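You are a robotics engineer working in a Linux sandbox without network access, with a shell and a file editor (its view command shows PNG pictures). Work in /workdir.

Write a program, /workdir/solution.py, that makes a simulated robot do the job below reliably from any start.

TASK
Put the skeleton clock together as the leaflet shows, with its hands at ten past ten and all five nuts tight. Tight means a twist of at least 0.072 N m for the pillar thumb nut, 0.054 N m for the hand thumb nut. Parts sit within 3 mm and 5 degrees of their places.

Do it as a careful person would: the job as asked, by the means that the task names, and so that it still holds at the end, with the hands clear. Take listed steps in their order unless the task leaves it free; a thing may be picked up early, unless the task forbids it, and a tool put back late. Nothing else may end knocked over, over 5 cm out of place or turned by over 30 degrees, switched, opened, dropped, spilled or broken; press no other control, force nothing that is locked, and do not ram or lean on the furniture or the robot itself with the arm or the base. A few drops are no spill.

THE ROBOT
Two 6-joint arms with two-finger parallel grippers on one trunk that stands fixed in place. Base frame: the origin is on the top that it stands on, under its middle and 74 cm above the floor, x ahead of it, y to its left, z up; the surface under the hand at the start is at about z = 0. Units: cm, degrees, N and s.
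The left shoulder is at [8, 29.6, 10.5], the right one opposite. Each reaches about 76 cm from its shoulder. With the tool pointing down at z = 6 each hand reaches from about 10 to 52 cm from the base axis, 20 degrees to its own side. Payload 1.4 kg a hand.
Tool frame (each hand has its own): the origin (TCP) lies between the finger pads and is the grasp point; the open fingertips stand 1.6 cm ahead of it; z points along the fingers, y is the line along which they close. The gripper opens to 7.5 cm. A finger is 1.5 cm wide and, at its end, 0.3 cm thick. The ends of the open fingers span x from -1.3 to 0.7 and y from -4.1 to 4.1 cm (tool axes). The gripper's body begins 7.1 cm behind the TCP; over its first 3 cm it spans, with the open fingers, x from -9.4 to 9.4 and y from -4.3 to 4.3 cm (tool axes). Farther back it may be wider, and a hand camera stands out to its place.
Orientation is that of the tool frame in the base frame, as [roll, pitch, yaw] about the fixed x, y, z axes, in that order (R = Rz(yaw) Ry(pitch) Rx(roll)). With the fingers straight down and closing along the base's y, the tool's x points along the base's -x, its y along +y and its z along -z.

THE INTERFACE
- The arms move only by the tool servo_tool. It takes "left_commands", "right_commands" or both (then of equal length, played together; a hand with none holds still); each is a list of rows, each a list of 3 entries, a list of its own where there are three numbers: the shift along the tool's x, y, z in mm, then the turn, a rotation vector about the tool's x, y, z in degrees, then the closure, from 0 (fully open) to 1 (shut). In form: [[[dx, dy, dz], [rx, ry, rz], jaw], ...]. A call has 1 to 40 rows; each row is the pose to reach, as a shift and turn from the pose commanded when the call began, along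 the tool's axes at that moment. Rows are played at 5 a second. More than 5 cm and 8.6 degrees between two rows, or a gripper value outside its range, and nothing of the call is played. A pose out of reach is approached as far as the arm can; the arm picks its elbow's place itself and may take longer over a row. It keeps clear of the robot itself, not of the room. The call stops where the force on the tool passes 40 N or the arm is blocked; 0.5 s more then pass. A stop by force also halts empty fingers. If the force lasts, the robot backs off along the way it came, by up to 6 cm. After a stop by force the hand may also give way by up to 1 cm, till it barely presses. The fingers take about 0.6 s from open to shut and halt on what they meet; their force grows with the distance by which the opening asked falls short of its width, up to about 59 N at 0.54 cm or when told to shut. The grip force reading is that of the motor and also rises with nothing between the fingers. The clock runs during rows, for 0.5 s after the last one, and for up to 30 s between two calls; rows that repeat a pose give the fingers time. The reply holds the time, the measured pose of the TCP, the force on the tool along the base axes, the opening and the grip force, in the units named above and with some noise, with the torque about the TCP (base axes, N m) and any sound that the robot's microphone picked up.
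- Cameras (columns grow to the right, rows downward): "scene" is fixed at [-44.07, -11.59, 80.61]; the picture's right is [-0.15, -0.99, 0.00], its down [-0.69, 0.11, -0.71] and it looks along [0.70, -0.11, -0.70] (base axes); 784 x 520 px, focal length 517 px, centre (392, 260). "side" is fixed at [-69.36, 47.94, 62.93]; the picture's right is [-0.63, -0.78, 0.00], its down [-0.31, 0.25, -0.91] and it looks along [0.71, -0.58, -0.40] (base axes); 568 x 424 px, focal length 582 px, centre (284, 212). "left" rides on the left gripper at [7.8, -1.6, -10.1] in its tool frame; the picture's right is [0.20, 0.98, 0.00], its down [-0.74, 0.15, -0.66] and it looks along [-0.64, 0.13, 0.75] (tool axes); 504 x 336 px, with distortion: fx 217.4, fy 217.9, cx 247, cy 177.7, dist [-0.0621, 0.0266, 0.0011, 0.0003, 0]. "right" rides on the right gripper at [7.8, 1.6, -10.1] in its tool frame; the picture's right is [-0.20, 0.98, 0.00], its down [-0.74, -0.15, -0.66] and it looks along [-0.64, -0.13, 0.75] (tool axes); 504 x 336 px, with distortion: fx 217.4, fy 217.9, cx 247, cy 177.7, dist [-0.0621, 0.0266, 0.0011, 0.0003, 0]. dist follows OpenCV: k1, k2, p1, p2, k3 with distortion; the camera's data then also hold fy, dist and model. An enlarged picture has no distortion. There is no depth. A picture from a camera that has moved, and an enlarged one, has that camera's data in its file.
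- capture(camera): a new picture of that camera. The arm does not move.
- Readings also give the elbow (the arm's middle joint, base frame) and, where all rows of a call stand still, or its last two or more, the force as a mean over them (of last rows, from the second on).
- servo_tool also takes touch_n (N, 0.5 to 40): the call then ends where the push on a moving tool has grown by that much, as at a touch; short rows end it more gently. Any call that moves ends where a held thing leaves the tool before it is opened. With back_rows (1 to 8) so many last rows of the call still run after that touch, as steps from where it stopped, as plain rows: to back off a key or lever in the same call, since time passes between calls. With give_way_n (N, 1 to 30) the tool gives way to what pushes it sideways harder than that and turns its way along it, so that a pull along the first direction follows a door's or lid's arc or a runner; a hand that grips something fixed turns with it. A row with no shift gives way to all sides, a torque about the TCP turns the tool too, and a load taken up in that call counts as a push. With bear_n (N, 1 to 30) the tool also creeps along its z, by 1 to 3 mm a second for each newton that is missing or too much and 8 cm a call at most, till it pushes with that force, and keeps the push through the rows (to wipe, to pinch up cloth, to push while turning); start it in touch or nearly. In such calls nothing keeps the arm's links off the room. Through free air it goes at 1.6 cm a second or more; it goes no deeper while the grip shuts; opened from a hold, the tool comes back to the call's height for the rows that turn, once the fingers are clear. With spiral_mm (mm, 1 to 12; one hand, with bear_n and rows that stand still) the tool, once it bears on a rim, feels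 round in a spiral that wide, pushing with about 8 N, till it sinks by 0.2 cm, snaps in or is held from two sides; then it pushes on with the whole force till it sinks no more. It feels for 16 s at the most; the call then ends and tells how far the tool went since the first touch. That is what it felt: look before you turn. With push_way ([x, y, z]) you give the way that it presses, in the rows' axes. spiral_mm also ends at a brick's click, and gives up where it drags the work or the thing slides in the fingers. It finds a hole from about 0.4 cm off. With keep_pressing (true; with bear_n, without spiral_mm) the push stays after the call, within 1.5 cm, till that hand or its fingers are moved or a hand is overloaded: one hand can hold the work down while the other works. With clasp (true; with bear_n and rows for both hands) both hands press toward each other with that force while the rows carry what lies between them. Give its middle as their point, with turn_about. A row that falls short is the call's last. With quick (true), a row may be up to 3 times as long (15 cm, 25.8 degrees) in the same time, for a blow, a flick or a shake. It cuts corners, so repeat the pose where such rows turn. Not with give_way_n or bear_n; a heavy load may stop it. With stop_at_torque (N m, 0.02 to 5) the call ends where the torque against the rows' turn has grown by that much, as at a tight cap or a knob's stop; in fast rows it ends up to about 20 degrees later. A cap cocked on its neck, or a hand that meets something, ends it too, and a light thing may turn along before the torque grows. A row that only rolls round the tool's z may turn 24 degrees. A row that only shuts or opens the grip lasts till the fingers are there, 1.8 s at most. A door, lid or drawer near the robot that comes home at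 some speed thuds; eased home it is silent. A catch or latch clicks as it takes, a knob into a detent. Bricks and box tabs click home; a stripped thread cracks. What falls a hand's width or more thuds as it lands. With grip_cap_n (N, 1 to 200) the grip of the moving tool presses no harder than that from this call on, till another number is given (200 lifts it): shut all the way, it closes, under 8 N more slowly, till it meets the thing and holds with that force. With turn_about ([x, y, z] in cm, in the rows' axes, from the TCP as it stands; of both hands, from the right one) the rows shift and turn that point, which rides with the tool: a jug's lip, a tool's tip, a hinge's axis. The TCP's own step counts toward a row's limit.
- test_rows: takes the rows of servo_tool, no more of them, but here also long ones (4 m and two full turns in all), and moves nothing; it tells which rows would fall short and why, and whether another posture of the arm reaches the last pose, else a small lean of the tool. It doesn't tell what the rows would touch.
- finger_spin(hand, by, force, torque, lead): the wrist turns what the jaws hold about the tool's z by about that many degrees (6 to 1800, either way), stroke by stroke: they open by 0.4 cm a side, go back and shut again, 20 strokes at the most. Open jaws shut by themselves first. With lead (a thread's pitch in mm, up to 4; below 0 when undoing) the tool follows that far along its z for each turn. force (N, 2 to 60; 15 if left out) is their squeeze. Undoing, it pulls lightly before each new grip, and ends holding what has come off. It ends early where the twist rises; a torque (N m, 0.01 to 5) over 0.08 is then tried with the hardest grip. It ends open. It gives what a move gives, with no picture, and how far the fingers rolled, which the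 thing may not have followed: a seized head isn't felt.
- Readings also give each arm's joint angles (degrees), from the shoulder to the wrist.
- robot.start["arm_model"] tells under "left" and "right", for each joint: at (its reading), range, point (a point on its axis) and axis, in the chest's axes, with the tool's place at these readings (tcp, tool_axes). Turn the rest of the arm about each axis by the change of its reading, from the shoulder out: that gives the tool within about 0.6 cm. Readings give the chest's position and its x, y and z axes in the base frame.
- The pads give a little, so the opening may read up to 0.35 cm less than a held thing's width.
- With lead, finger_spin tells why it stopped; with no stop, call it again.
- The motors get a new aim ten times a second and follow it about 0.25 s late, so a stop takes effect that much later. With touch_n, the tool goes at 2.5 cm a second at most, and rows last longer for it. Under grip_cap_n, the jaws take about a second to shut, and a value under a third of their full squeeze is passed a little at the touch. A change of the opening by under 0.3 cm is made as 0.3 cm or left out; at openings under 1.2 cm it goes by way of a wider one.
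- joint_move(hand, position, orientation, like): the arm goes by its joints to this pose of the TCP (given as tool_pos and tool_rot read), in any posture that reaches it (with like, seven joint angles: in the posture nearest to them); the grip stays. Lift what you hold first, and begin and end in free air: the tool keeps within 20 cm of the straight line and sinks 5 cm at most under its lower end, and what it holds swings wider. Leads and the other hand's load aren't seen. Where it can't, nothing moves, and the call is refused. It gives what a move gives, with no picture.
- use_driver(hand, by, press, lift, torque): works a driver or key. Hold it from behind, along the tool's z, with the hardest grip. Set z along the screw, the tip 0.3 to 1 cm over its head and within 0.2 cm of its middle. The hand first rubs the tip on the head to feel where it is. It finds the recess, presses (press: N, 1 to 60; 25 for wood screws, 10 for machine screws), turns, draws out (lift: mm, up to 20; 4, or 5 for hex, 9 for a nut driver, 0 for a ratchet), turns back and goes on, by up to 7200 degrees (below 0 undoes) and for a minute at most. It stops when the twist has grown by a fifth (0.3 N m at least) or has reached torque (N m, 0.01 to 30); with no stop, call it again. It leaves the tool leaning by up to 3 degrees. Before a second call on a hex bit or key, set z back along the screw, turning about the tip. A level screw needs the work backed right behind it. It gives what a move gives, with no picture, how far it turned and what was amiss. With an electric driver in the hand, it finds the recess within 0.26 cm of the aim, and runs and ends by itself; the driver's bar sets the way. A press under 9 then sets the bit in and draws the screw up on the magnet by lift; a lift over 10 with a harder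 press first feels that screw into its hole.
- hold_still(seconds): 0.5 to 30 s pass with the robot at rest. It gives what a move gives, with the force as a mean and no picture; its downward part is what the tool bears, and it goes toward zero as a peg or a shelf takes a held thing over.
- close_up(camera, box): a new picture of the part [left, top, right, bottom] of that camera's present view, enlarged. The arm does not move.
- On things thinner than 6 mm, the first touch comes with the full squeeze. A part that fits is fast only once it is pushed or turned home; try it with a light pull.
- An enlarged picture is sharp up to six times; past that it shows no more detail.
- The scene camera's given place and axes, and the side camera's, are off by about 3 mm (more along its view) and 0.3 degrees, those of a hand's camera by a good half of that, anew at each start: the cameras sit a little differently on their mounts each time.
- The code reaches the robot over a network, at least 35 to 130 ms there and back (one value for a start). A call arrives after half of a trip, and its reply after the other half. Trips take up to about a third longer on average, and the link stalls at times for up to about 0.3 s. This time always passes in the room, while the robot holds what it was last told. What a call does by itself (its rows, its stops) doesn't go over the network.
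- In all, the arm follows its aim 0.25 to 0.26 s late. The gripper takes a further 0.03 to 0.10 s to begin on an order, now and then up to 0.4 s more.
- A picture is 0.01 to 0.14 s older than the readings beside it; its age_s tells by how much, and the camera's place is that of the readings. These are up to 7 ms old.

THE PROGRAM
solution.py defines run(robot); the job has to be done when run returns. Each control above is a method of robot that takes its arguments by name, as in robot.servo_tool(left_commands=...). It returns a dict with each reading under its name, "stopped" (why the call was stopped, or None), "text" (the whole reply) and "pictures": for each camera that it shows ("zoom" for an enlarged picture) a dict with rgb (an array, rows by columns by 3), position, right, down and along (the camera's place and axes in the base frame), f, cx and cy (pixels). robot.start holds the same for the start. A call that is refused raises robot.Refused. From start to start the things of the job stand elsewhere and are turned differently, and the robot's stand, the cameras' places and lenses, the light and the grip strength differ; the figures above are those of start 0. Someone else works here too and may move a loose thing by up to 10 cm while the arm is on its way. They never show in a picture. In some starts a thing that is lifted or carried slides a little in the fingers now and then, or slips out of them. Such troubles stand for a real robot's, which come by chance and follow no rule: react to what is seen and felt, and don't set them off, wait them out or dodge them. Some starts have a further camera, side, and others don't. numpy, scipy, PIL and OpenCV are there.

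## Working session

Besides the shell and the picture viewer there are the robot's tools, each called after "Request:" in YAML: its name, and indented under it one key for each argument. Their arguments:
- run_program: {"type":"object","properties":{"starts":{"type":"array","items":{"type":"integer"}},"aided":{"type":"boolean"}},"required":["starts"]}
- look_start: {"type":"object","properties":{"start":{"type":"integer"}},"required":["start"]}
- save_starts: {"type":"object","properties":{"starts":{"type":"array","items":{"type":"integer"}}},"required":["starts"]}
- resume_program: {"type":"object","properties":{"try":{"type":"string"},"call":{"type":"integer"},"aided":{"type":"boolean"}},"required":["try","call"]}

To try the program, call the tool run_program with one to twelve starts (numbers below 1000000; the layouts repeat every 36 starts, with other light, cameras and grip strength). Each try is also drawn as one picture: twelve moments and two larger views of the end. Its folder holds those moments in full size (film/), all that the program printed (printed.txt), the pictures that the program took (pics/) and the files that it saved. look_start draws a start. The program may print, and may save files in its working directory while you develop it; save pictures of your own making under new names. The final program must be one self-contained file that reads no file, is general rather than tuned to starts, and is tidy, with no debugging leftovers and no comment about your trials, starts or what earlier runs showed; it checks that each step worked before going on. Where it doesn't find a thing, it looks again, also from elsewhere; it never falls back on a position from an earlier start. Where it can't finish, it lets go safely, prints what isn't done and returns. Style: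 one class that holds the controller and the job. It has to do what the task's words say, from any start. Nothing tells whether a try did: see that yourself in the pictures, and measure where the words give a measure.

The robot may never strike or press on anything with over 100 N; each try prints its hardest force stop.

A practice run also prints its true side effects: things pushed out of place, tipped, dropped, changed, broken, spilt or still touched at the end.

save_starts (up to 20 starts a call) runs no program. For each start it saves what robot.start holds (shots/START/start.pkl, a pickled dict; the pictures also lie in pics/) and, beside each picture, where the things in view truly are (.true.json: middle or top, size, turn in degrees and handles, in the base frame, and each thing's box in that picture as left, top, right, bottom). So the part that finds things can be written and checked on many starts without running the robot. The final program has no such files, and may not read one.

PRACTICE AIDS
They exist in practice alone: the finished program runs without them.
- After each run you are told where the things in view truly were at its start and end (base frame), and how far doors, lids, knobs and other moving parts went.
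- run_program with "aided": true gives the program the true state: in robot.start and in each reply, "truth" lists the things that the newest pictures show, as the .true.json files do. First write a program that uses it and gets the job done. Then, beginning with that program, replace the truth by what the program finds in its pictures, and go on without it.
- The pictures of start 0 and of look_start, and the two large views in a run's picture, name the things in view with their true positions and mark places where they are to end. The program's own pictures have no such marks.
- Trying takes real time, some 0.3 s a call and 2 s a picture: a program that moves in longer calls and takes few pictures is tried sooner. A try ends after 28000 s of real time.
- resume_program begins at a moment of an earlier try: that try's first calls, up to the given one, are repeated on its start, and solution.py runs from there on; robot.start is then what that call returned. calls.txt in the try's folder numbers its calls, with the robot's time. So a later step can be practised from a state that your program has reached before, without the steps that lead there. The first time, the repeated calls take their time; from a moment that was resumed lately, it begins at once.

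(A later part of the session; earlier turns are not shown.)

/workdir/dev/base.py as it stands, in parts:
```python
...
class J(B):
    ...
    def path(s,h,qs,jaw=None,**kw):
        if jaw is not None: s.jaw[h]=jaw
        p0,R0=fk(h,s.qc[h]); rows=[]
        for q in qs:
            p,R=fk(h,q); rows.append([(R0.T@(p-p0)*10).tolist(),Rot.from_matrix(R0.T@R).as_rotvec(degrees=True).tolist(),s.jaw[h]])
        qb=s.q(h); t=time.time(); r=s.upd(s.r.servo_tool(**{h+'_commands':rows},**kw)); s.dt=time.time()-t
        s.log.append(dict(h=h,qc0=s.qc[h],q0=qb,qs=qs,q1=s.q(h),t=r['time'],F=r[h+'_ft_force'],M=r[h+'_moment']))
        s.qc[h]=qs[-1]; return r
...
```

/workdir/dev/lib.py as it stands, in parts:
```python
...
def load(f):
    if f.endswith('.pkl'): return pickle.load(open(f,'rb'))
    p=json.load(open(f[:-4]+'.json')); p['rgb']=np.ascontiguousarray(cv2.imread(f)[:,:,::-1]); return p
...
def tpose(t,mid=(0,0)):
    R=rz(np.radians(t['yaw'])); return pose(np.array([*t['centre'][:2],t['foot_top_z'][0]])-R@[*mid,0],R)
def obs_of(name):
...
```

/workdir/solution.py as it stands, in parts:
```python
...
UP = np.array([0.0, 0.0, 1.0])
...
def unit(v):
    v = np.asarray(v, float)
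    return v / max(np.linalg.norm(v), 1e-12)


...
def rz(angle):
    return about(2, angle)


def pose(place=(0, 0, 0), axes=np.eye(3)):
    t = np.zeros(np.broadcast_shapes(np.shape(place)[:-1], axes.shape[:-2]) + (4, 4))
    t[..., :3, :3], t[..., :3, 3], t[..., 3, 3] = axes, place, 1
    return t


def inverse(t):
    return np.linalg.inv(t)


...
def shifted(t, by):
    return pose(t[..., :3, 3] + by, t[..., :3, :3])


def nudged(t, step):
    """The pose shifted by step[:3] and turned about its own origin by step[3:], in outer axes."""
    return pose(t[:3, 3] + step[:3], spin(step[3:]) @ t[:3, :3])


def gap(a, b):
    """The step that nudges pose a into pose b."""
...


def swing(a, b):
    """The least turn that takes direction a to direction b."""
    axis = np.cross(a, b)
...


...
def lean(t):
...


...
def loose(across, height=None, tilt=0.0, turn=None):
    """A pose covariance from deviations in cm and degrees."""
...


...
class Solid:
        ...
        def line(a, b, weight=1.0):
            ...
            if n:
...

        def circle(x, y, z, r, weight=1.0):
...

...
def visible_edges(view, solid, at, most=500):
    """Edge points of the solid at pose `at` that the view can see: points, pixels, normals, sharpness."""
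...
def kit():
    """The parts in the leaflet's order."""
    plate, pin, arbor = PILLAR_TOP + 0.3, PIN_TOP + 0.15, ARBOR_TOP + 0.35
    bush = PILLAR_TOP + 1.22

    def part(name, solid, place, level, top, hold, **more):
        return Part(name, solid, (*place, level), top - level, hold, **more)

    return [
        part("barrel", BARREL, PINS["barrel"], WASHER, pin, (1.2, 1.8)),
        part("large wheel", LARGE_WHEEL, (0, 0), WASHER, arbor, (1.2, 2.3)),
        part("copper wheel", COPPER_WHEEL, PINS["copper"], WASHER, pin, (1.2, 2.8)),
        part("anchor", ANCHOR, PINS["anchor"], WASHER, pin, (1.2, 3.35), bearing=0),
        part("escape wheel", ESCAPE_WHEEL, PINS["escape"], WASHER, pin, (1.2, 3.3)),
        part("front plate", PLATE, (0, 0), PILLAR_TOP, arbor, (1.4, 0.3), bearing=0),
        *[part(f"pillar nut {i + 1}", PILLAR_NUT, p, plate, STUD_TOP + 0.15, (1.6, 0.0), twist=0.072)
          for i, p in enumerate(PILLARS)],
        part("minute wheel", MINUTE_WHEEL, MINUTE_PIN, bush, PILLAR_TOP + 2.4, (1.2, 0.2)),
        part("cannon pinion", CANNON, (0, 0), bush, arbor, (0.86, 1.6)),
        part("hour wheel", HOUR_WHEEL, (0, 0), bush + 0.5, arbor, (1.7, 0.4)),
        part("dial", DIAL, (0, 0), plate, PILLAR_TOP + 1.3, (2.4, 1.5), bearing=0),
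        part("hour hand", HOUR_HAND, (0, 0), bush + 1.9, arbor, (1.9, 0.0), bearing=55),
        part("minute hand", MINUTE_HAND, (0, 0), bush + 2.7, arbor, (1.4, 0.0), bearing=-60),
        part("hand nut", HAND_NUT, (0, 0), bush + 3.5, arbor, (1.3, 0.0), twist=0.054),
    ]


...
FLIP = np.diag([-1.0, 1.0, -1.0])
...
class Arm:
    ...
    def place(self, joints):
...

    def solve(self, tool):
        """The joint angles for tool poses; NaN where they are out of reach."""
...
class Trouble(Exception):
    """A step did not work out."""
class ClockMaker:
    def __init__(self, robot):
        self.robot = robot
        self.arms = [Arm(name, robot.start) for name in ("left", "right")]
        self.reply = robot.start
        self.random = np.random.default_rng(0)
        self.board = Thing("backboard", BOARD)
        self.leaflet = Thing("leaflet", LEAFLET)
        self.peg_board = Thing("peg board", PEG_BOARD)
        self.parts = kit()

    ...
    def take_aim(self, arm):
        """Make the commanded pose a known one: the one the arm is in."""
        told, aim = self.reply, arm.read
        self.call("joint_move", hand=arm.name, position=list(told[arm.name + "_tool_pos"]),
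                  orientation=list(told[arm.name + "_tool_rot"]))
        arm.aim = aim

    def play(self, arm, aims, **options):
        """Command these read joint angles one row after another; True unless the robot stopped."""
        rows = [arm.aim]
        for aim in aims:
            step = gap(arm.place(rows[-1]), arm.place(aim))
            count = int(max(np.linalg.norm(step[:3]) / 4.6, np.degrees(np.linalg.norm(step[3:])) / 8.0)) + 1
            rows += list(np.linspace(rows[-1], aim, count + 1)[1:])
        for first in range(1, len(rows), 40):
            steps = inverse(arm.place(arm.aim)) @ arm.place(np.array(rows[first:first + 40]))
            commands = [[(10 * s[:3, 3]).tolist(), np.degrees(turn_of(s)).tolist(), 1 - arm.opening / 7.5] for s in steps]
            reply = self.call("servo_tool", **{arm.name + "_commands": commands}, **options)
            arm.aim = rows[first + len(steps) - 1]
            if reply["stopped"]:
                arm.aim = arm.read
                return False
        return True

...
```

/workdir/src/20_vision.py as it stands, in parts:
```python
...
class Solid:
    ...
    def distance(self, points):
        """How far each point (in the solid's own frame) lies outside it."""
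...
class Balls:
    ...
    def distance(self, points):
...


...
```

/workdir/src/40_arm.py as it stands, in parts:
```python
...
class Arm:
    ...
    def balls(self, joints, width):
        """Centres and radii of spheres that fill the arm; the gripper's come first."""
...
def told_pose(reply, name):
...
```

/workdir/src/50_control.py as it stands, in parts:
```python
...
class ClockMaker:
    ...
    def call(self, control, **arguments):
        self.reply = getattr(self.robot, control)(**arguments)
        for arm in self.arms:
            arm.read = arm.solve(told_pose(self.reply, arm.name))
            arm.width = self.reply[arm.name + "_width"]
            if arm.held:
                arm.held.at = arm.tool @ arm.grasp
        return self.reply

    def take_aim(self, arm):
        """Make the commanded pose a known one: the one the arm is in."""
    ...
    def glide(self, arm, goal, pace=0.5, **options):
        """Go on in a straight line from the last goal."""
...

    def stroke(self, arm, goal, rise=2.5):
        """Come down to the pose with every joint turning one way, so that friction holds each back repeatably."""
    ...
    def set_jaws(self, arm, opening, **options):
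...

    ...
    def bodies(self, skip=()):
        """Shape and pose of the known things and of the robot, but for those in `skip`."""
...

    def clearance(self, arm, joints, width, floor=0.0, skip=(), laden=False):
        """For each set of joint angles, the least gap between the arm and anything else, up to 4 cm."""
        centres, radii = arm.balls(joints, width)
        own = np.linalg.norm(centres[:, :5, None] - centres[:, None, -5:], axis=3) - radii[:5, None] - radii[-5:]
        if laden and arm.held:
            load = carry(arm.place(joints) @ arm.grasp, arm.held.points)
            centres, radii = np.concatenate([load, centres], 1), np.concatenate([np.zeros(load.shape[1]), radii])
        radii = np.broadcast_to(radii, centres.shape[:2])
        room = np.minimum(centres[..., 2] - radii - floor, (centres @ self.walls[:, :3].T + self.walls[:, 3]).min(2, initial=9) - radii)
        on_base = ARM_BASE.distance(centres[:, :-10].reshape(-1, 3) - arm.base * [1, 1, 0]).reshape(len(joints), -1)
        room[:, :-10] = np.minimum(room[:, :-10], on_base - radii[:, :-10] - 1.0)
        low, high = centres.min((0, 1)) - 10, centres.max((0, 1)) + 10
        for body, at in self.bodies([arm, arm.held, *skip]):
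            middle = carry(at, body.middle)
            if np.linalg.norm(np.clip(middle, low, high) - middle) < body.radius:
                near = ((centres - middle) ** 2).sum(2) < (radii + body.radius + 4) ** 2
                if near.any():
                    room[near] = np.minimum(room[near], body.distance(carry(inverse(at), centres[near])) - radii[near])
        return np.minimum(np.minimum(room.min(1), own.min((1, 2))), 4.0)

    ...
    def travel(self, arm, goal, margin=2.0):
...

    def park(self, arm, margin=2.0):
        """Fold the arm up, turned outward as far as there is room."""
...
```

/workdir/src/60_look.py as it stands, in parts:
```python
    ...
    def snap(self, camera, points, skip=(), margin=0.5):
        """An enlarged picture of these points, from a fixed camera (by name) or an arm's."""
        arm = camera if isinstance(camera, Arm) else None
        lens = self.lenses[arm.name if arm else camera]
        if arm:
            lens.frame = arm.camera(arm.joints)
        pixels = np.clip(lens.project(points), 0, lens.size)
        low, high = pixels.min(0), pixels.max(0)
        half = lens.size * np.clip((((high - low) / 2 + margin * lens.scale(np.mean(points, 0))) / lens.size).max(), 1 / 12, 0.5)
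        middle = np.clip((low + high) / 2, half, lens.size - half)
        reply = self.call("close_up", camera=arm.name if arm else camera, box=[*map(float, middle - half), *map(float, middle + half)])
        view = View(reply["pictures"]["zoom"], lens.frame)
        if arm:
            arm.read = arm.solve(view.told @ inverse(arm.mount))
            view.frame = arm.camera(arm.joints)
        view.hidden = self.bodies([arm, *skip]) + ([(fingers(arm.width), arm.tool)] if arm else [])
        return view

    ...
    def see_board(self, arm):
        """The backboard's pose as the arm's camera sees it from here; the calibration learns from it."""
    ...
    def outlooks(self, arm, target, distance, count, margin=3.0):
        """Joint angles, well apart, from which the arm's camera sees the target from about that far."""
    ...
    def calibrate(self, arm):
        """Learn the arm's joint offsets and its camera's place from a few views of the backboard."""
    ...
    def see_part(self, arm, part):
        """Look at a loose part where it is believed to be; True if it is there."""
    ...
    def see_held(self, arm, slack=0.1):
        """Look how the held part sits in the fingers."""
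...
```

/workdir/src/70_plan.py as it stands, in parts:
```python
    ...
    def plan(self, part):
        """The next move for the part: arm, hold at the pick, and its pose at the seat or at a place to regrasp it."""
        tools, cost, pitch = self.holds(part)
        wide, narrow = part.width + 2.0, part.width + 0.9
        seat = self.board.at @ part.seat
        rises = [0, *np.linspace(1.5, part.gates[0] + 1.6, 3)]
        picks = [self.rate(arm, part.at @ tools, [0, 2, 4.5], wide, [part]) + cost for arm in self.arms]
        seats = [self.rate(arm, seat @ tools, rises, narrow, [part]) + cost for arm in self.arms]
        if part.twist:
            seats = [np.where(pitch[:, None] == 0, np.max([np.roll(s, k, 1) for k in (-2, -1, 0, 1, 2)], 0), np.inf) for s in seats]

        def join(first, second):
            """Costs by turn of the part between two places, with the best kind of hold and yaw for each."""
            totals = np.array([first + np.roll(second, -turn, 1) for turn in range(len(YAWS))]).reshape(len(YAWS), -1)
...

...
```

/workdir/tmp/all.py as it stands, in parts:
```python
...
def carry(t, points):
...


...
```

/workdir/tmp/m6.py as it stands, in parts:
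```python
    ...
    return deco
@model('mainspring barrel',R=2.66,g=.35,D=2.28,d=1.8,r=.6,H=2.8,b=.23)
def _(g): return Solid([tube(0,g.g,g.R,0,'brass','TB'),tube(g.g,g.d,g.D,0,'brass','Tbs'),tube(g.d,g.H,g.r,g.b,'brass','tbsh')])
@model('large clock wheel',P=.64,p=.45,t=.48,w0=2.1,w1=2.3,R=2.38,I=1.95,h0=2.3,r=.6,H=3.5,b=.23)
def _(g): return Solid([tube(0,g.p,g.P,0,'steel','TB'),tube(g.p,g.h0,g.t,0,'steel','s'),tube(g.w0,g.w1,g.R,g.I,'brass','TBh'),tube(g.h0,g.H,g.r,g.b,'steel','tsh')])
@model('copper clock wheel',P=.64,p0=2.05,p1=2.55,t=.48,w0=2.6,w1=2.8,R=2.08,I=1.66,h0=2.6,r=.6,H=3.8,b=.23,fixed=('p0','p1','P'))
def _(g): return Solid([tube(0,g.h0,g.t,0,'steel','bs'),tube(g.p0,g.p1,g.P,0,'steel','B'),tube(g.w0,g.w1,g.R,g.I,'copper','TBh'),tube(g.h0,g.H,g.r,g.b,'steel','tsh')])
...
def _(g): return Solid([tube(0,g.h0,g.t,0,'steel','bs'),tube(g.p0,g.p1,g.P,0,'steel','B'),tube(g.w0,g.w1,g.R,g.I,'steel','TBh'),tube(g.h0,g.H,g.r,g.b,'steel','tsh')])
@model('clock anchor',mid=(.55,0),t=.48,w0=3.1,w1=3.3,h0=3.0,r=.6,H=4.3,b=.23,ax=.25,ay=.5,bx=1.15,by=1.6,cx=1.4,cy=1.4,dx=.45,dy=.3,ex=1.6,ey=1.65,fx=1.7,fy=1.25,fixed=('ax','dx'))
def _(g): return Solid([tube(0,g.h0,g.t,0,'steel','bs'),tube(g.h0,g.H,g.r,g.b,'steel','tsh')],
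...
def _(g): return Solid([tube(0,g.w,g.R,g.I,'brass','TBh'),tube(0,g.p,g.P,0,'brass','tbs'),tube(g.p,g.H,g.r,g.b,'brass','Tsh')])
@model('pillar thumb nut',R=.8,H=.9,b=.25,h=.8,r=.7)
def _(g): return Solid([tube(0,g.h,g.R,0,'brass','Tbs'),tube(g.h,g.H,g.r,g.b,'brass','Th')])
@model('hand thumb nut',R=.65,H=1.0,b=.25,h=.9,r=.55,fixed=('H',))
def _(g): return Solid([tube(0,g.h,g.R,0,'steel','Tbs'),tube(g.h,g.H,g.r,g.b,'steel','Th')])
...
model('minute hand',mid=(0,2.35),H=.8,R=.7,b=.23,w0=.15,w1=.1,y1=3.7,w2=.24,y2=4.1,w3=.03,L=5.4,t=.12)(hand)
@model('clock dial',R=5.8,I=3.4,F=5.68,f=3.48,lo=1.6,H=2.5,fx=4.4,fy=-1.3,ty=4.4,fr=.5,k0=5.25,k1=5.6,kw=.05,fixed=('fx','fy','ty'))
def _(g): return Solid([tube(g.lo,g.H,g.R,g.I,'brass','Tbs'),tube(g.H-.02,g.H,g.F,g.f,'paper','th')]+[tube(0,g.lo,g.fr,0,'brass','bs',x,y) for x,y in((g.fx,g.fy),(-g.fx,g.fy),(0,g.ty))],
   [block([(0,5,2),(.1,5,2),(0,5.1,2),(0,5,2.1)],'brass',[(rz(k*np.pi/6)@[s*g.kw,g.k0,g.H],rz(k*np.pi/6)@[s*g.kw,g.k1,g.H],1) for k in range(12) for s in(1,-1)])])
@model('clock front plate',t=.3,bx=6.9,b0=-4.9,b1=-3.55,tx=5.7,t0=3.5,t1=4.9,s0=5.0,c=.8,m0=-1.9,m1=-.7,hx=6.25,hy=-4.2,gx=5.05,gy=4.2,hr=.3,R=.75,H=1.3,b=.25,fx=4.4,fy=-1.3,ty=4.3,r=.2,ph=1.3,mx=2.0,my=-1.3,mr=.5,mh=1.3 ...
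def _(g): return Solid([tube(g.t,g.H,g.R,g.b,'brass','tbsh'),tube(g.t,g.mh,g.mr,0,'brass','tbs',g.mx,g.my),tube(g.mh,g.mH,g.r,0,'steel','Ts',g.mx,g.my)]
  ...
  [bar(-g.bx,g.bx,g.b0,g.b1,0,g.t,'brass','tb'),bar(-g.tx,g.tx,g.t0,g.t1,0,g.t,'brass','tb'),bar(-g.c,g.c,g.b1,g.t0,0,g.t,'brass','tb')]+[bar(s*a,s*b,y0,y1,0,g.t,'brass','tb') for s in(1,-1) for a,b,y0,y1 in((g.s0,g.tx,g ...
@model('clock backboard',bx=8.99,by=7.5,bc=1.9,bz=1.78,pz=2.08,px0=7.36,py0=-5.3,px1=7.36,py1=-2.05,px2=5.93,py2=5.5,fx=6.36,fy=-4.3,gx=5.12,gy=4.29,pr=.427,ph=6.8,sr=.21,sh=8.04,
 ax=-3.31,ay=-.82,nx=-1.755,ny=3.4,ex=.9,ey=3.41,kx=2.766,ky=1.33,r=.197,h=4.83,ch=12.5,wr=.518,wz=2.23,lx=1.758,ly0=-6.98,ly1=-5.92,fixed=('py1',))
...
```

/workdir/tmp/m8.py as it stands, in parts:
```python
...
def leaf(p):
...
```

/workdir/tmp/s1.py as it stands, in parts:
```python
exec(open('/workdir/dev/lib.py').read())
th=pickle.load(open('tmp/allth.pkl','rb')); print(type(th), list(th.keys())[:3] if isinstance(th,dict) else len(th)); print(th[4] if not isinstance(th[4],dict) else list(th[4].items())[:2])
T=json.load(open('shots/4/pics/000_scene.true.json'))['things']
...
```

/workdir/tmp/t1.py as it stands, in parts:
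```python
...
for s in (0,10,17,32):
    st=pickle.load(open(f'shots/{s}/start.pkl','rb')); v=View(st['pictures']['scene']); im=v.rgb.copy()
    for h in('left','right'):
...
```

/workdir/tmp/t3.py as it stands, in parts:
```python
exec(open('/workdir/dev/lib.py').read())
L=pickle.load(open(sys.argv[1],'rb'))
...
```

```bash
cd /workdir && cat > src/80_job.py <<'E'

    # ------------------------------------------------------------ handling a part

    def pick(self, arm, part, hold):
        arm.opening = part.width + 2.0
        self.travel(arm, self.line(arm, part.at @ hold, shifted(part.at @ hold, UP * 6))[-1])
        if not self.see_part(arm, part):
            raise Trouble(f"the {part.name} is not where it was")
        for rise in (1.0, 0, 0, 0):
            self.stroke(arm, shifted(part.at @ hold, UP * rise), 2.5 - rise / 2)
            if not self.see_part(arm, part):
                raise Trouble(f"the {part.name} is not where it was")
            miss = gap(arm.tool, part.at @ hold)[:3]
            self.say("pick miss", miss)
            if rise == 0 and np.hypot(*miss[:2]) < 0.15 and abs(miss[2]) < 0.1:
                break
        self.set_jaws(arm, 0.0, grip_cap_n=35)
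        self.say("width", arm.width, self.reply[arm.name + "_finger_force"])
        if not -0.45 < arm.width - part.width < 0.3:
            raise Trouble(f"the fingers did not get the {part.name}")
        grasp, pinch = inverse(arm.tool) @ part.at, inverse(hold)
        grasp[:3, :3] = swing(grasp[:3, 2], unit(grasp[:3, 2] * [1, 0, 1])) @ grasp[:3, :3]
        grasp[1, 3] = pinch[1, 3]
        arm.held, arm.grasp = part, grasp
        self.glide(arm, shifted(arm.goal, UP * 4), 0.8)
        self.see_held(arm)

    def let_go(self, arm, rise):
        part, arm.held = arm.held, None
        part.spread = loose(0.15, 0.1, 1.0, 2.0 * part.keyed)
        self.set_jaws(arm, part.width + 0.9)
        self.glide(arm, shifted(arm.goal, UP * rise), 0.8)

    def set_down(self, arm, at):
        """Stand the held part on the table."""
        part = arm.held
        self.travel(arm, self.line(arm, at @ inverse(arm.grasp), shifted(at @ inverse(arm.grasp), UP * 4))[-1])
        self.see_held(arm)
        self.stroke(arm, shifted(at, UP * 0.6) @ inverse(arm.grasp))
        self.stroke(arm, shifted(at, UP * -0.25) @ inverse(arm.grasp))
        self.say("set down", part.at[:3, 3] - at[:3, 3])
        self.let_go(arm, 5)
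        if not self.see_part(arm, part):
            raise Trouble(f"the {part.name} is not where it was set down")

    def thread(self, arm, turn):
        """Put the held part over its pin and bring it down to its seat; `turn` is its pose there on the board."""
        part, board = arm.held, self.board.at

        def tool(height):
            return board @ shifted(turn, UP * height) @ inverse(arm.grasp)

        def look():
            nonlocal board
            board = self.see_board(arm)
            self.see_held(arm, 0.05)
            off = gap(turn, inverse(board) @ part.at)
            self.say("off", off * [1, 1, 1, 57, 57, 57], self.reply[arm.name + "_ft_force"])
            return off

        gate = part.gates[0]
        self.travel(arm, self.line(arm, tool(gate), tool(gate + 3))[-1])
        look()
        for attempt in range(8):
            self.stroke(arm, tool(gate + 0.35))
            off = look()
            if np.hypot(*off[:2]) > 0.05 + 0.01 * attempt:
                continue
            self.glide(arm, shifted(arm.goal, -UP * min(1.0, gate + 0.45)), 0.3)
            off = look()
            if off[2] < gate - 0.3:
                break
        else:
            raise Trouble(f"the {part.name} does not go onto its pin")
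        for gate in part.gates[1:]:
            self.glide(arm, tool(gate + 0.3), 0.5)
            off = look()
        self.glide(arm, tool(-0.15), 0.5)
        off = look()
        return off

    def fit_part(self, part):
        for _ in range(4):
            arm, hold, at, final = self.plan(part)
            self.say("plan", part.name, arm.name, final, at[:3, 3], lean(hold @ pose(axes=FLIP)), np.degrees(arm.solve(part.at @ hold)), np.degrees(arm.solve(at @ hold)))
            self.park(self.arms[1 - self.arms.index(arm)])
            self.pick(arm, part, hold)
            if not final:
                self.set_down(arm, at)
                continue
            off = self.thread(arm, inverse(self.board.at) @ at)
            if part.twist:
                self.screw(arm, part)
            self.let_go(arm, max(part.gates[0] - part.low + 1.5, 3))
            part.seated, part.at = True, self.board.at @ nudged(inverse(self.board.at) @ at, off * [0, 0, 1, 0, 0, 0])
            return

    def screw(self, arm, part):
        pass
E
cat > dev/harness.py <<'E'

import pickle, os, time, traceback
np.set_printoptions(precision=2, suppress=True, linewidth=200)
NAMES = {'barrel':'mainspring barrel','large wheel':'large clock wheel','copper wheel':'copper clock wheel','anchor':'clock anchor','escape wheel':'escape wheel','front plate':'clock front plate','minute wheel':'minute wheel','cannon pinion':'cannon pinion','hour wheel':'hour wheel','dial':'clock dial','hour hand':'hour hand','minute hand':'minute hand','hand nut':'hand thumb nut'}
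class Dev(ClockMaker):
    calls = 0; shots = 0
    def call(self, control, **a):
        self.calls += 1
        r = super().call(control, **a)
        if control == 'close_up': self.shots += 1
        elif r['stopped'] or 'short' in r['text'] or control not in ('servo_tool', 'joint_move') or 'sound' in r['text'] or 'click' in r['text']: print('   !!', self.calls, control, r['stopped'], '|', ' '.join(l for l in r['text'].split('\n') if not l.startswith(('left_', 'right_', 'chest')))[:600])
        return r
    def say(self, *a): print(f"[{self.calls} t{self.reply['time']:.0f} c{time.process_time():.0f}]", *[round(float(x), 2) if isinstance(x, (float, np.floating)) else x for x in a], flush=True)
    def note(self, name, view, solid, at, found, step):
        self.say('  see', name, found, step * [1, 1, 1, 57, 57, 57])
        k = 1.5; im = cv2.resize(view.rgb, None, fx=k, fy=k, interpolation=cv2.INTER_CUBIC)
        for (u, v) in (visible_edges(view, solid, at)[1] + .5) * k - .5: cv2.circle(im, (int(u * 16), int(v * 16)), 12, (255, 0, 255), -1, cv2.LINE_AA, 4)
        os.makedirs('o', exist_ok=True); cv2.imwrite(f'o/{self.calls:04d}.jpg', im[:, :, ::-1])
        pickle.dump(dict(name=name, shot=self.shots, frame=view.frame, told=view.told, at=at, found=found, joints=[a.joints for a in self.arms], reads=[a.read for a in self.arms], widths=[a.width for a in self.arms], truth=self.reply.get('truth'), f=view.f, centre=view.centre, png=cv2.imencode('.png', view.rgb)[1]), open(f'o/{self.calls:04d}.pkl', 'wb'))
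    def keep(self):
        d = {k: v for k, v in self.__dict__.items() if k not in ('robot', 'reply', 'lenses', 'arms', 'things', 'parts', 'board', 'leaflet', 'peg_board')}
        d['T'] = [{k: v for k, v in t.__dict__.items() if k in ('at', 'spread', 'seated')} for t in self.things]
        d['A'] = [{**a.__dict__, 'held': a.held and self.things.index(a.held)} for a in self.arms]
        d['start'] = self.start
        pickle.dump(d, open(f'state_{self.calls}.pkl', 'wb')); self.say('KEEP', self.calls)
    @classmethod
    def resume(cls, robot, f):
        d = pickle.load(open(f, 'rb')); fake = type('R', (), dict(start=d['start']))
        c = cls(fake); c.robot, c.reply = robot, robot.start
        for t, s in zip(c.things, d.pop('T')): t.__dict__.update(s)
        for a, s in zip(c.arms, d.pop('A')): a.__dict__.update(s); a.held = a.held and c.things[a.held]
        c.__dict__.update(d); return c
    def __init__(self, robot):
        super().__init__(robot); self.start = robot.start
    def cheat(self):
        th = list(self.start['truth']); allth = pickle.load(open('/workdir/tmp/allth.pkl', 'rb'))
        s = min(allth, key=lambda k: sum(np.linalg.norm(np.subtract(t['centre'], [u['centre'] for u in allth[k] if u['name'] == t['name']] or [[99] * 3]), axis=1).min() for t in th))
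        th = list(allth[s]); self.leaflet.at = pickle.load(open('/workdir/tmp/leaf.pkl', 'rb'))[s]
        def tp(t, mid=(0, 0)):
            R = rz(np.radians(t['yaw'])); return pose(np.array([*t['centre'][:2], t['foot_top_z'][0]]) - R @ [*mid, 0], R)
        self.board.at = tp([t for t in th if t['name'] == 'clock backboard'][0])
        for p in self.parts:
            m = [t for t in th if t['name'] == NAMES.get(p.name, 'pillar thumb nut')]
            if m:
                th.remove(m[0]); p.at = tp(m[0], {'anchor': (.55, 0), 'hour hand': (0, 1.45), 'minute hand': (0, 2.35)}.get(p.name, (0, 0))); p.spread = loose(.3, .1, .5, 3 * p.keyed)
        L = self.leaflet.at; self.walls = np.array([[*-L[:3, 1], L[:3, 1] @ L[:3, 3] + 11]])
        self.say('layout', s, 'missing', [p.name for p in self.parts if p.at is None])
E
cat > dev/p1.py <<'E'
def run(robot):
    c=Dev(robot); c.cheat()
    for a in c.arms: c.take_aim(a)
    for a in c.arms: c.park(a,3)
    for a in c.arms:
        c.calibrate(a); c.say('offset',np.degrees(a.offset),a.shift*[1,1,1,57,57,57],np.degrees(np.sqrt(c.doubt.diagonal()))[c.arms.index(a)*12:][:6]); c.park(a)
    for p in c.parts[:6]:
        c.keep(); c.fit_part(p)
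    c.keep()
E
cat > dev/mk.sh <<'E'
#!/bin/bash
cd /workdir; cat src/*.py dev/harness.py "$@" > solution.py; python3 -m py_compile solution.py
E
dev/mk.sh dev/p1.py
cat > tmp/t4.py <<'E'
exec(open('/workdir/dev/lib.py').read()); exec(open('/workdir/dev/harness.py').read())
allth=pickle.load(open('tmp/allth.pkl','rb'))
for s in map(int,sys.argv[1:]):
    st=pickle.load(open(f'shots/{s}/start.pkl','rb')); st['truth']=allth[s]
    c=Dev(type('R',(),dict(start=st))); c.cheat()
    def follow(arm,path,**k): arm.read=path[-1]-arm.offset; arm.goal=arm.place(path[-1]); return True
    c.follow=follow
    for a in c.arms:
        t=time.time(); c.park(a,3); print('park',np.degrees(a.joints),round(time.time()-t,2), len(c.outlooks(a,c.board.at[:3,3]+3*UP,27,4,3.9)),round(time.time()-t,2))
    for p in c.parts:
        if p.at is None: continue
        try:
            for k in range(3):
                t=time.time(); arm,hold,at,final=c.plan(p); t1=time.time()-t
                c.park(c.arms[1-c.arms.index(arm)]); arm.width=arm.opening=p.width+2
                c.travel(arm,c.line(arm,p.at@hold,shifted(p.at@hold,UP*6))[-1]); arm.held,arm.grasp=p,inverse(hold); arm.width=arm.opening=p.width
                c.travel(arm,c.line(arm,at@hold,shifted(at@hold,UP*((p.gates[0] if final else 1)+3)))[-1]); arm.held=None
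                print(f'{p.name:14}',arm.name,final,at[:2,3],round(lean(hold@pose(axes=FLIP))),np.degrees(arm.solve(p.at@hold)).round(),np.degrees(arm.solve(at@hold)).round(),round(t1,2),round(time.time()-t-t1,2))
                p.at=at
                if final: p.seated=True; break
        except Trouble as e: print(p.name,'TROUBLE',e); arm.held=None
E
python3 tmp/t4.py 29
```

```text
[0 t0 c1] layout 29 missing ['pillar nut 4', 'hand nut']Traceback (most recent call last):
  File "/workdir/tmp/t4.py", line 9, in <module>
    t=time.time(); c.park(a,3); print('park',np.degrees(a.joints),round(time.time()-t,2), len(c.outlooks(a,c.board.at[:3,3]+3*UP,27,4,3.9)),round(time.time()-t,2))
                   ~~~~~~^^^^^
  File "/workdir/tmp/all.py", line 863, in park
    self.travel(arm, goal, margin)
    ~~~~~~~~~~~^^^^^^^^^^^^^^^^^^^
  File "/workdir/tmp/all.py", line 851, in travel
    path = self.route(arm, goal, margin)
  File "/workdir/tmp/all.py", line 841, in route
    raise Trouble("no free way for the arm")
Trouble: no free way for the arm
```

```bash
cd /workdir && cat > tmp/t5.py <<'E'
exec(open('/workdir/dev/lib.py').read()); exec(open('/workdir/dev/harness.py').read())
allth=pickle.load(open('tmp/allth.pkl','rb'))
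for s in (29,4,0):
    st=pickle.load(open(f'shots/{s}/start.pkl','rb')); st['truth']=allth[s]
    c=Dev(type('R',(),dict(start=st))); c.cheat()
    for a in c.arms:
        side=np.sign(a.base[1]); q=np.array([a.joints,np.radians([side*60,-22,5,-15,0,0])])
        print(a.base,np.degrees(q[0]),c.clearance(a,q,7.5,FLOOR),a.place(q)[:,:3,3])
        ce,r=a.balls(q,7.5)
        print([ (round((b.distance(carry(inverse(at),ce[0]))-r).min(),1)) for b,at in c.bodies([a])])
E
python3 tmp/t5.py
```

```text
[0 t0 c1] layout 29 missing ['pillar nut 4', 'hand nut']
[ 6.   30.   10.53] [ -0.54  25.12 -13.65 -10.78  -0.61   0.84] [3. 3.] [[39.72 29.44 11.47]
 [17.39 49.73 25.2 ]]
[np.float64(16.3), np.float64(13.7), np.float64(13.8), np.float64(9.9), np.float64(31.3), np.float64(11.7), np.float64(7.9), np.float64(28.1), np.float64(38.1), np.float64(25.9), np.float64(44.5), np.float64(19.7), np.float64(14.9), np.float64(9.1), np.float64(58.8), np.float64(49.6), np.float64(59.9), np.float64(43.4), np.float64(41.5), np.float64(23.7)]
[  6.   -30.    10.53] [  0.47  25.91 -16.38  -8.34   0.62  -0.86] [3. 3.] [[ 39.79 -29.48  12.21]
 [ 17.39 -49.73  25.2 ]]
[np.float64(16.7), np.float64(12.9), np.float64(66.0), np.float64(40.2), np.float64(17.9), np.float64(18.6), np.float64(62.4), np.float64(10.3), np.float64(17.4), np.float64(27.3), np.float64(11.9), np.float64(41.9), np.float64(56.1), np.float64(53.1), np.float64(10.8), np.float64(10.6), np.float64(14.4), np.float64(43.4), np.float64(41.5), np.float64(23.8)]
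[0 t0 c1] layout 4 missing ['pillar nut 4', 'hand nut']
[ 6.  30.  10.5] [ -0.48  25.13 -13.66 -10.68  -0.71   0.68] [3. 3.] [[39.68 29.46 11.45]
 [17.39 49.73 25.17]]
[np.float64(16.1), np.float64(11.9), np.float64(11.0), np.float64(9.7), np.float64(15.8), np.float64(8.8), np.float64(17.4), np.float64(32.4), np.float64(25.4), np.float64(28.5), np.float64(54.6), np.float64(12.0), np.float64(9.2), np.float64(13.5), np.float64(59.6), np.float64(39.9), np.float64(51.9), np.float64(43.5), np.float64(41.5), np.float64(23.7)]
[  6.  -30.   10.5] [  0.4   26.01 -16.51  -8.21   0.72  -0.7 ] [3. 3.] [[ 39.79 -29.5   12.18]
 [ 17.39 -49.73  25.17]]
[np.float64(16.6), np.float64(12.2), np.float64(48.8), np.float64(58.9), np.float64(42.3), np.float64(38.8), np.float64(32.8), np.float64(10.5), np.float64(27.5), np.float64(25.9), np.float64(10.5), np.float64(46.0), np.float64(55.6), np.float64(61.1), np.float64(10.7), np.float64(10.5), np.float64(10.4), np.float64(43.5), np.float64(41.6), np.float64(23.7)]
[0 t0 c1] layout 0 missing ['pillar nut 4', 'hand nut']
[ 6.   30.   10.53] [-11.55   3.99  10.45 -13.84  -0.62  10.95] [-1.38 -4.49] [[29.79 24.1  12.6 ]
 [17.39 49.73 25.2 ]]
[np.float64(27.1), np.float64(7.7), np.float64(26.5), np.float64(40.6), np.float64(36.6), np.float64(22.0), np.float64(59.0), np.float64(41.9), np.float64(57.0), np.float64(49.9), np.float64(64.8), np.float64(16.3), np.float64(23.1), np.float64(25.2), np.float64(72.3), np.float64(65.7), np.float64(41.1), np.float64(51.5), np.float64(35.6), np.float64(23.1)]
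[  6.   -30.    10.53] [-62.43  22.19 -10.34 -11.79  -0.53  61.43] [3. 3.] [[ 18.66 -62.93  11.83]
 [ 17.39 -49.73  25.2 ]]
[np.float64(12.9), np.float64(43.0), np.float64(27.8), np.float64(17.4), np.float64(25.4), np.float64(25.2), np.float64(15.8), np.float64(17.8), np.float64(37.1), np.float64(42.0), np.float64(39.5), np.float64(40.4), np.float64(32.6), np.float64(37.9), np.float64(14.7), np.float64(37.7), np.float64(40.7), np.float64(51.5), np.float64(48.8), np.float64(26.3)]
```

```bash
cd /workdir && sed -i 's/min(2, initial=9) - radii/min(2, initial=99) - radii/' src/50_control.py && python3 tmp/t4.py 29 0
```

```text
[0 t0 c1] layout 29 missing ['pillar nut 4', 'hand nut']
park [ 60. -22.   5. -15.   0.   0.] 0.01 4 0.03
park [-60. -22.   5. -15.   0.   0.] 0.01 4 0.03
barrel         left True [22.64  3.98] 16 [ 28.  -5.  39. -50.   1.   5.] [-57.   4.  25. -45.  -4. -14.] 0.32 0.16
large wheel    left True [23.6  0.8] 16 [-19.  26.  -2. -41.   0.   1.] [-59.  11.  16. -43.   1.   2.] 0.22 0.08
copper wheel   left True [25.05 -1.85] 24 [-47.  41. -23. -42.   1.   2.] [-59.  10.  17. -51.   1.   2.] 0.47 0.1
anchor         left True [26.84  2.67] 16 [-32.  33. -12. -37.   2.   6.] [-52.  17.   6. -21. -16. -95.] 0.41 0.07
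escape wheel   left True [26.97  0.08] 16 [ 16.   5.  25. -47.  -1.  -3.] [-56.  17.   6. -34.  11.  42.] 0.27 0.06
front plate    left True [23.6  0.8] 24 [-72.  51. -34. -39.  10.  23.] [-56.   4.  19. -44. -12. -29.] 0.29 0.05
pillar nut 1   right False [12.  6.] 24 [ 24.  30.   2. -56.  -2.  -5.] [ 82.  13.  26. -61.  -9. -21.] 2.08 0.11
pillar nut 1   right False [12.  6.] 16 [ 80.  19.  17. -51.   3.   9.] [ 80.  19.  17. -51.   3.   9.] 2.16 0.01
pillar nut 1   right False [12.  6.] 16 [ 80.  19.  17. -51.   3.   9.] [ 80.  19.  17. -51.   3.   9.] 1.9 0.01
pillar nut 2   right False [12. -6.] 16 [ 45.  32.  -3. -45.  -0.  -1.] [ 76.  -6.  45. -55.  -0.  -1.] 1.86 0.2
pillar nut 2   right False [12. -6.] 16 [ 76.  -6.  45. -55.  -0.  -1.] [ 76.  -6.  45. -55.  -0.  -1.] 2.02 0.01
pillar nut 2   right False [12. -6.] 16 [ 76.  -6.  45. -55.  -0.  -1.] [ 76.  -6.  45. -55.  -0.  -1.] 1.8 0.01
pillar nut 3   right False [39. -6.] 16 [ 16.  26.   7. -49.  -2.  -6.] [ 36.  28.   4. -48.  -2.  -6.] 1.38 0.09
pillar nut 3   right False [39. -6.] 16 [ 36.  28.   4. -48.  -2.  -6.] [ 36.  28.   4. -48.  -2.  -6.] 1.46 0.01
pillar nut 3   right False [39. -6.] 16 [ 36.  28.   4. -48.  -2.  -6.] [ 36.  28.   4. -48.  -2.  -6.] 1.54 0.01
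minute wheel   right True [22.3  -1.23] 24 [ 69.  35.  -7. -51.  -6. -14.] [ 60.  -0.  21. -45.   1.   3.] 0.56 0.14
cannon pinion  right True [23.6  0.8] 40 [ 71.  57. -43. -54.   5.   6.] [ 59.  -9.  32. -63.   2.   3.] 0.29 0.13
hour wheel     right True [23.6  0.8] 48 [ 65.  55. -34. -69.   2.   1.] [ 59. -15.  43. -76.   3.   3.] 0.33 0.04
dial           right True [23.6  0.8] 8 [-13. -17.  50. -35.   8.  76.] [ 61.  29. -17. -16.  -7. -58.] 1.02 0.24
hour hand      right True [23.6  0.8] 16 [ -3.  41. -18. -38.  -7. -26.] [ 60.  13.   1. -28.   7.  27.] 0.3 0.09
minute hand    right True [23.6  0.8] 16 [-20.  46. -27. -32.   9.  36.] [ 61.  14.  -2. -24. -11. -42.] 0.28 0.03
[0 t0 c43] layout 0 missing ['pillar nut 4', 'hand nut']
park [  0. -35.   5. -15.   0.   0.] 0.02 4 0.04
park [-60. -22.   5. -15.   0.   0.] 0.01 4 0.02
barrel         right True [ 32.74 -24.18] 16 [ 49.   4.  28. -48.   0.   1.] [ 13.  -2.  31. -42. -10. -38.] 0.24 0.12
large wheel    right True [ 35.7 -25.7] 16 [114. -29.  54. -38. -10. -37.] [  8.   2.  26. -44.  -1.  -4.] 0.16 0.03
copper wheel   right True [ 38.61 -26.5 ] 40 [123. -31.  62. -71.  -4.  -4.] [ 12. -11.  44. -70. -14. -18.] 0.23 0.42
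anchor         right True [ 36.6  -22.07] 8 [ 29.  29.  -5. -30.   4.  26.] [ 16.  12.  12. -32.   3.  18.] 0.28 0.08
escape wheel   right True [ 38.56 -23.78] 16 [-29. -17.  45. -43.  -7. -24.] [ 10.   9.  16. -40.   6.  23.] 0.18 0.15
front plate    right True [ 35.7 -25.7] 16 [-16.  29.   1. -46.   3.  12.] [  8.   1.  21. -38.  -1.  -4.] 0.16 0.09
pillar nut 1   right False [ 24. -21.] 16 [ -6.  44. -23. -37.  -0.  -1.] [ 26. -17.  53. -51.   5.  18.] 1.14 0.07
pillar nut 1   right False [ 24. -21.] 16 [ 26. -17.  53. -51.   5.  18.] [ 26. -17.  53. -51.   5.  18.] 1.15 0.01
pillar nut 1   right False [ 24. -21.] 16 [ 26. -17.  53. -51.   5.  18.] [ 26. -17.  53. -51.   5.  18.] 1.07 0.01
pillar nut 2   right False [ 42. -36.] 16 [  3.  43. -21. -38.   2.   7.] [ -9.  19.  16. -50.  -6. -20.] 0.63 0.11
pillar nut 2   right False [ 42. -36.] 16 [ -9.  19.  16. -50.  -6. -20.] [ -9.  19.  16. -50.  -6. -20.] 0.68 0.01
pillar nut 2   right False [ 42. -36.] 16 [ -9.  19.  16. -50.  -6. -20.] [ -9.  19.  16. -50.  -6. -20.] 0.67 0.01
pillar nut 3   right False [ 48. -18.] 32 [-11.  48. -26. -54.  -3.  -4.] [ 20.  23.  14. -64. -18. -31.] 0.66 0.07
pillar nut 3   right False [ 42. -18.] 16 [ 16.  34.  -5. -44.  -0.  -1.] [ 18.  22.  13. -50.   3.  11.] 0.76 0.05
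pillar nut 3   right False [ 45. -33.] 8 [ 19.  29.   2. -39.   2.  11.] [ -5.  31.  -2. -37.  -1. -10.] 0.82 0.02
minute wheel   right True [ 36.26 -28.04] 8 [ 66.  36. -10. -34.  -1.  -5.] [  1.   8.  10. -25.  -5. -42.] 0.23 0.16
cannon pinion  right True [ 35.7 -25.7] 16 [ 68.  10.  23. -48.  -0.  -0.] [  8.   0.  16. -33.  -1.  -4.] 0.21 0.09
hour wheel     right True [ 35.7 -25.7] 16 [ 41.  26.   5. -47.  -2.  -6.] [  7.   3.  15. -27.  13.  56.] 0.19 0.02
dial           right True [ 35.7 -25.7] 16 [-36.  39. -18. -34. -10. -38.] [ 15.  -5.  23. -32.   9.  33.] 0.32 0.23
hour hand      right False [ 36. -51.] 48 [-13.  56. -33. -71.  -9.  -8.] [-42.   0.  52. -96.  20.  19.] 0.93 0.13
hour hand      right True [ 35.7 -25.7] 8 [-38.  24.   9. -34.  -8. -82.] [ 11.   7.   8. -21.   6.  48.] 0.15 0.05
minute hand TROUBLE the minute hand cannot be reached
```

```bash
cd /workdir && sed -i 's/rises = \[0, \*np.linspace(1.5, part.gates\[0\] + 1.6, 3)\]/rises = [0.2, *np.linspace(1.5, part.gates[0] + 1.6, 3)]/' src/70_plan.py && dev/mk.sh dev/p1.py && python3 tmp/t4.py 29 | grep nut
```

```text
[0 t0 c1] layout 29 missing ['pillar nut 4', 'hand nut']
pillar nut 1   right False [12. -6.] 16 [ 23.  37. -11. -42.  -1.  -5.] [ 76.  -6.  44. -54.  -4. -16.] 2.07 0.09
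pillar nut 1   right True [19.08  6.77] 0 [ 78.   9.  30. -39.  -0.  12.] [ 65.  31. -17. -14.  -0. -62.] 0.53 0.04
pillar nut 2   right True [19.73 -5.61] 0 [ 49.  47. -27. -20.  -0.  40.] [ 57.  11.  11. -22.  -0. -24.] 0.56 0.13
pillar nut 3   right True [28.06 -3.97] 0 [ 15.  41. -17. -24.  -0.  -5.] [ 50.  26.  -8. -17.  -0.  -2.] 0.32 0.02
minute wheel   right True [22.3  -1.23] 24 [ 69.  35.  -7. -51.  -6. -14.] [ 60.  -0.  21. -45.   1.   3.] 0.43 0.12
minute hand    right True [23.6  0.8] 16 [-20.  46. -27. -32.   9.  36.] [ 61.  14.  -2. -24. -11. -42.] 0.29 0.03
```

Request:
run_program:
  starts: [29,4]
  aided: true

```text
start 29: the program crashed; ended at 14 s after 7 calls; force stops 0; side effects: none; picture: runs/015_start29/film.png
truly, at the start (base frame, cm): clock backboard middle [23.6, 0.8, 6.3], turned -87.0 degrees; mainspring barrel middle [28.9, 42.1, 1.4], turned 93.0 degrees; large clock wheel middle [44.9, 16.7, 2.8], turned -33.0 degrees; copper clock wheel middle [40.5, -7.2, 1.9], turned 45.0 degrees; escape wheel middle [36.0, 38.7, 2.2], turned -107.0 degrees; clock anchor middle [43.6, 6.8, 2.2], turned 34.0 degrees; clock front plate middle [23.4, -20.2, 1.2], turned -47.0 degrees; cannon pinion middle [25.4, 29.0, 1.4], turned -176.0 degrees; minute wheel middle [24.0, 14.1, 0.7], turned -111.0 degrees; hour wheel middle [33.0, 28.5, 2.1], turned -143.0 degrees; clock dial middle [27.1, -38.0, 1.3], turned -27.0 degrees; hour hand middle [53.4, -33.6, 0.4], turned -149.0 degrees; minute hand middle [52.8, -48.0, 0.4], turned -148.0 degrees; pillar thumb nut middle [47.5, -12.1, 0.5], turned 33.0 degrees; pillar thumb nut middle [36.3, 0.6, 0.5], turned -166.0 degrees; pillar thumb nut middle [44.3, -19.0, 0.5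], turned -35.0 degrees
truly, at the end (base frame, cm): clock backboard middle [23.6, 0.8, 6.3], turned -87.0 degrees; mainspring barrel middle [28.9, 42.1, 1.4], turned 93.0 degrees; large clock wheel middle [44.9, 16.7, 2.8], turned -33.0 degrees; copper clock wheel middle [40.5, -7.2, 1.9], turned 45.0 degrees; escape wheel middle [36.0, 38.7, 2.2], turned -107.0 degrees; clock anchor middle [43.6, 6.8, 2.2], turned 34.0 degrees; clock front plate middle [23.4, -20.2, 1.2], turned -47.0 degrees; cannon pinion middle [25.4, 29.0, 1.4], turned -176.0 degrees; minute wheel middle [24.0, 14.1, 0.7], turned -111.0 degrees; hour wheel middle [33.0, 28.5, 2.1], turned -143.0 degrees; clock dial middle [27.1, -38.0, 1.3], turned -27.0 degrees; hour hand middle [53.4, -33.6, 0.4], turned -149.0 degrees; minute hand middle [52.8, -48.0, 0.4], turned -148.0 degrees; pillar thumb nut middle [47.5, -12.1, 0.5], turned 33.0 degrees; pillar thumb nut middle [36.3, 0.6, 0.5], turned -166.0 degrees; pillar thumb nut middle [44.3, -19.0, 0.5], turned -35.0 degrees
[0 t0 c0] layout 29 missing ['pillar nut 4', 'hand nut']
Traceback (most recent call last):
  File "solution.py", line 1240, in run
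    c.calibrate(a); c.say('offset',np.degrees(a.offset),a.shift*[1,1,1,57,57,57],np.degrees(np.sqrt(c.doubt.diagonal()))[c.arms.index(a)*12:][:6]); c.park(a)
    ~~~~~~~~~~~^^^
  File "solution.py", line 976, in calibrate
    self.see_fingers(arm)
    ~~~~~~~~~~~~~~~~^^^^^
  File "solution.py", line 921, in see_fingers
    view = self.snap(arm, carry(arm.tool, [(x, y, z) for x, z in ((0, 1.5), (-2, -2)) for y in (-2.5, 2.5)]))
  File "solution.py", line 877, in snap
    reply = self.call("close_up", camera=arm.name if arm else camera, box=[*map(float, middle - half), *map(float, middle + half)])
  File "solution.py", line 1196, in call
    r = super().call(control, **a)
  File "solution.py", line 693, in call
    arm.read = arm.solve(told_pose(self.reply, arm.name))
                         ~~~~~~~~~^^^^^^^^^^^^^^^^^^^^^^
  File "solution.py", line 658, in told_pose
    return pose(reply[name + "_tool_pos"], Rotation.from_euler("xyz", reply[name + "_tool_rot"], degrees=True).as_matrix())
                ~~~~~^^^^^^^^^^^^^^^^^^^^
KeyError: 'left_tool_pos'

start 4: the program crashed; ended at 14 s after 7 calls; force stops 0; side effects: none; picture: runs/015_start4/film.png
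truly, at the start (base frame, cm): clock backboard middle [22.0, 1.1, 6.3], turned -85.0 degrees; mainspring barrel middle [17.6, 23.5, 1.4], turned 2.0 degrees; large clock wheel middle [17.7, 34.1, 1.8], turned 136.0 degrees; copper clock wheel middle [22.8, 15.9, 2.9], turned -172.0 degrees; escape wheel middle [37.6, 7.9, 2.2], turned 157.0 degrees; clock anchor middle [31.4, 44.6, 2.2], turned -6.0 degrees; clock front plate middle [23.8, -19.0, 1.2], turned -105.0 degrees; cannon pinion middle [45.9, 30.6, 1.4], turned -44.0 degrees; minute wheel middle [48.1, 21.0, 0.7], turned -175.0 degrees; hour wheel middle [51.8, 36.9, 1.1], turned -134.0 degrees; clock dial middle [22.1, -37.6, 1.3], turned -99.0 degrees; hour hand middle [51.5, -23.2, 0.4], turned 25.0 degrees; minute hand middle [34.7, -39.8, 0.4], turned 111.0 degrees; pillar thumb nut middle [38.2, 1.0, 0.5], turned 172.0 degrees; pillar thumb nut middle [47.0, -1.6, 0.5], turned -151.0 degrees; pillar thumb nut middle [36.2, -29.4, 0.5], turned -34.0 degrees
truly, at the end (base frame, cm): clock backboard middle [22.0, 1.1, 6.3], turned -85.0 degrees; mainspring barrel middle [17.6, 23.5, 1.4], turned 2.0 degrees; large clock wheel middle [17.7, 34.1, 1.8], turned 136.0 degrees; copper clock wheel middle [22.8, 15.9, 2.9], turned -172.0 degrees; escape wheel middle [37.6, 7.9, 2.2], turned 157.0 degrees; clock anchor middle [31.4, 44.6, 2.2], turned -6.0 degrees; clock front plate middle [23.8, -19.0, 1.2], turned -105.0 degrees; cannon pinion middle [45.9, 30.6, 1.4], turned -44.0 degrees; minute wheel middle [48.1, 21.0, 0.7], turned -175.0 degrees; hour wheel middle [51.8, 36.9, 1.1], turned -134.0 degrees; clock dial middle [22.1, -37.6, 1.3], turned -99.0 degrees; hour hand middle [51.5, -23.2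, 0.4], turned 25.0 degrees; minute hand middle [34.7, -39.8, 0.4], turned 111.0 degrees; pillar thumb nut middle [38.2, 1.0, 0.5], turned 172.0 degrees; pillar thumb nut middle [47.0, -1.6, 0.5], turned -151.0 degrees; pillar thumb nut middle [46.9, -13.6, 0.5], turned -14.0 degrees
[0 t0 c0] layout 4 missing ['pillar nut 4', 'hand nut']
Traceback (most recent call last):
  File "solution.py", line 1240, in run
    c.calibrate(a); c.say('offset',np.degrees(a.offset),a.shift*[1,1,1,57,57,57],np.degrees(np.sqrt(c.doubt.diagonal()))[c.arms.index(a)*12:][:6]); c.park(a)
    ~~~~~~~~~~~^^^
  File "solution.py", line 976, in calibrate
    self.see_fingers(arm)
    ~~~~~~~~~~~~~~~~^^^^^
  File "solution.py", line 921, in see_fingers
    view = self.snap(arm, carry(arm.tool, [(x, y, z) for x, z in ((0, 1.5), (-2, -2)) for y in (-2.5, 2.5)]))
  File "solution.py", line 877, in snap
    reply = self.call("close_up", camera=arm.name if arm else camera, box=[*map(float, middle - half), *map(float, middle + half)])
  File "solution.py", line 1196, in call
    r = super().call(control, **a)
  File "solution.py", line 693, in call
    arm.read = arm.solve(told_pose(self.reply, arm.name))
                         ~~~~~~~~~^^^^^^^^^^^^^^^^^^^^^^
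  File "solution.py", line 658, in told_pose
    return pose(reply[name + "_tool_pos"], Rotation.from_euler("xyz", reply[name + "_tool_rot"], degrees=True).as_matrix())
                ~~~~~^^^^^^^^^^^^^^^^^^^^
KeyError: 'left_tool_pos'
```

```bash
cd /workdir && wc -l src/* dev/harness.py && python3 - <<'E'
p='src/50_control.py'; s=open(p).read()
s=s.replace('''        self.reply = getattr(self.robot, control)(**arguments)
        for arm in self.arms:
            arm.read = arm.solve(told_pose(self.reply, arm.name))
            arm.width = self.reply[arm.name + "_width"]
            if arm.held:
                arm.held.at = arm.tool @ arm.grasp
        return self.reply
''','''        reply = getattr(self.robot, control)(**arguments)
        self.reply = {**self.reply, **reply}
        for arm in self.arms:
            if arm.name + "_tool_pos" in reply:
                arm.read, arm.width = arm.solve(told_pose(reply, arm.name)), reply[arm.name + "_width"]
            if arm.held:
                arm.held.at = arm.tool @ arm.grasp
        return reply
''')
open(p,'w').write(s)
p='dev/harness.py'; s=open(p).read()
s=s.replace("class Dev(ClockMaker):","""LOG = open('log.txt', 'w') if os.path.basename(os.getcwd()) != 'workdir' else None
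def guard(f):
    def run(robot):
        try: f(robot); print('done')
        except Exception as e:
            traceback.print_exc(file=LOG); LOG.flush(); print('FAILED', repr(e), [l.name + ':' + str(l.lineno) for l in traceback.extract_tb(e.__traceback__)[-3:]])
    return run
class Dev(ClockMaker):""")
s=s.replace("'chest')))[:600])","'chest')))[:600], file=LOG)").replace("flush=True)","flush=True, file=LOG)")
open(p,'w').write(s)
E
sed -i 's/^def run/@guard\ndef run/' dev/p1.py; dev/mk.sh dev/p1.py
```

```text
  109 src/10_geom.py
  303 src/20_vision.py
  132 src/30_shapes.py
  114 src/40_arm.py
  205 src/50_control.py
  138 src/60_look.py
   87 src/70_plan.py
   99 src/80_job.py
   47 dev/harness.py
 1234 total
```

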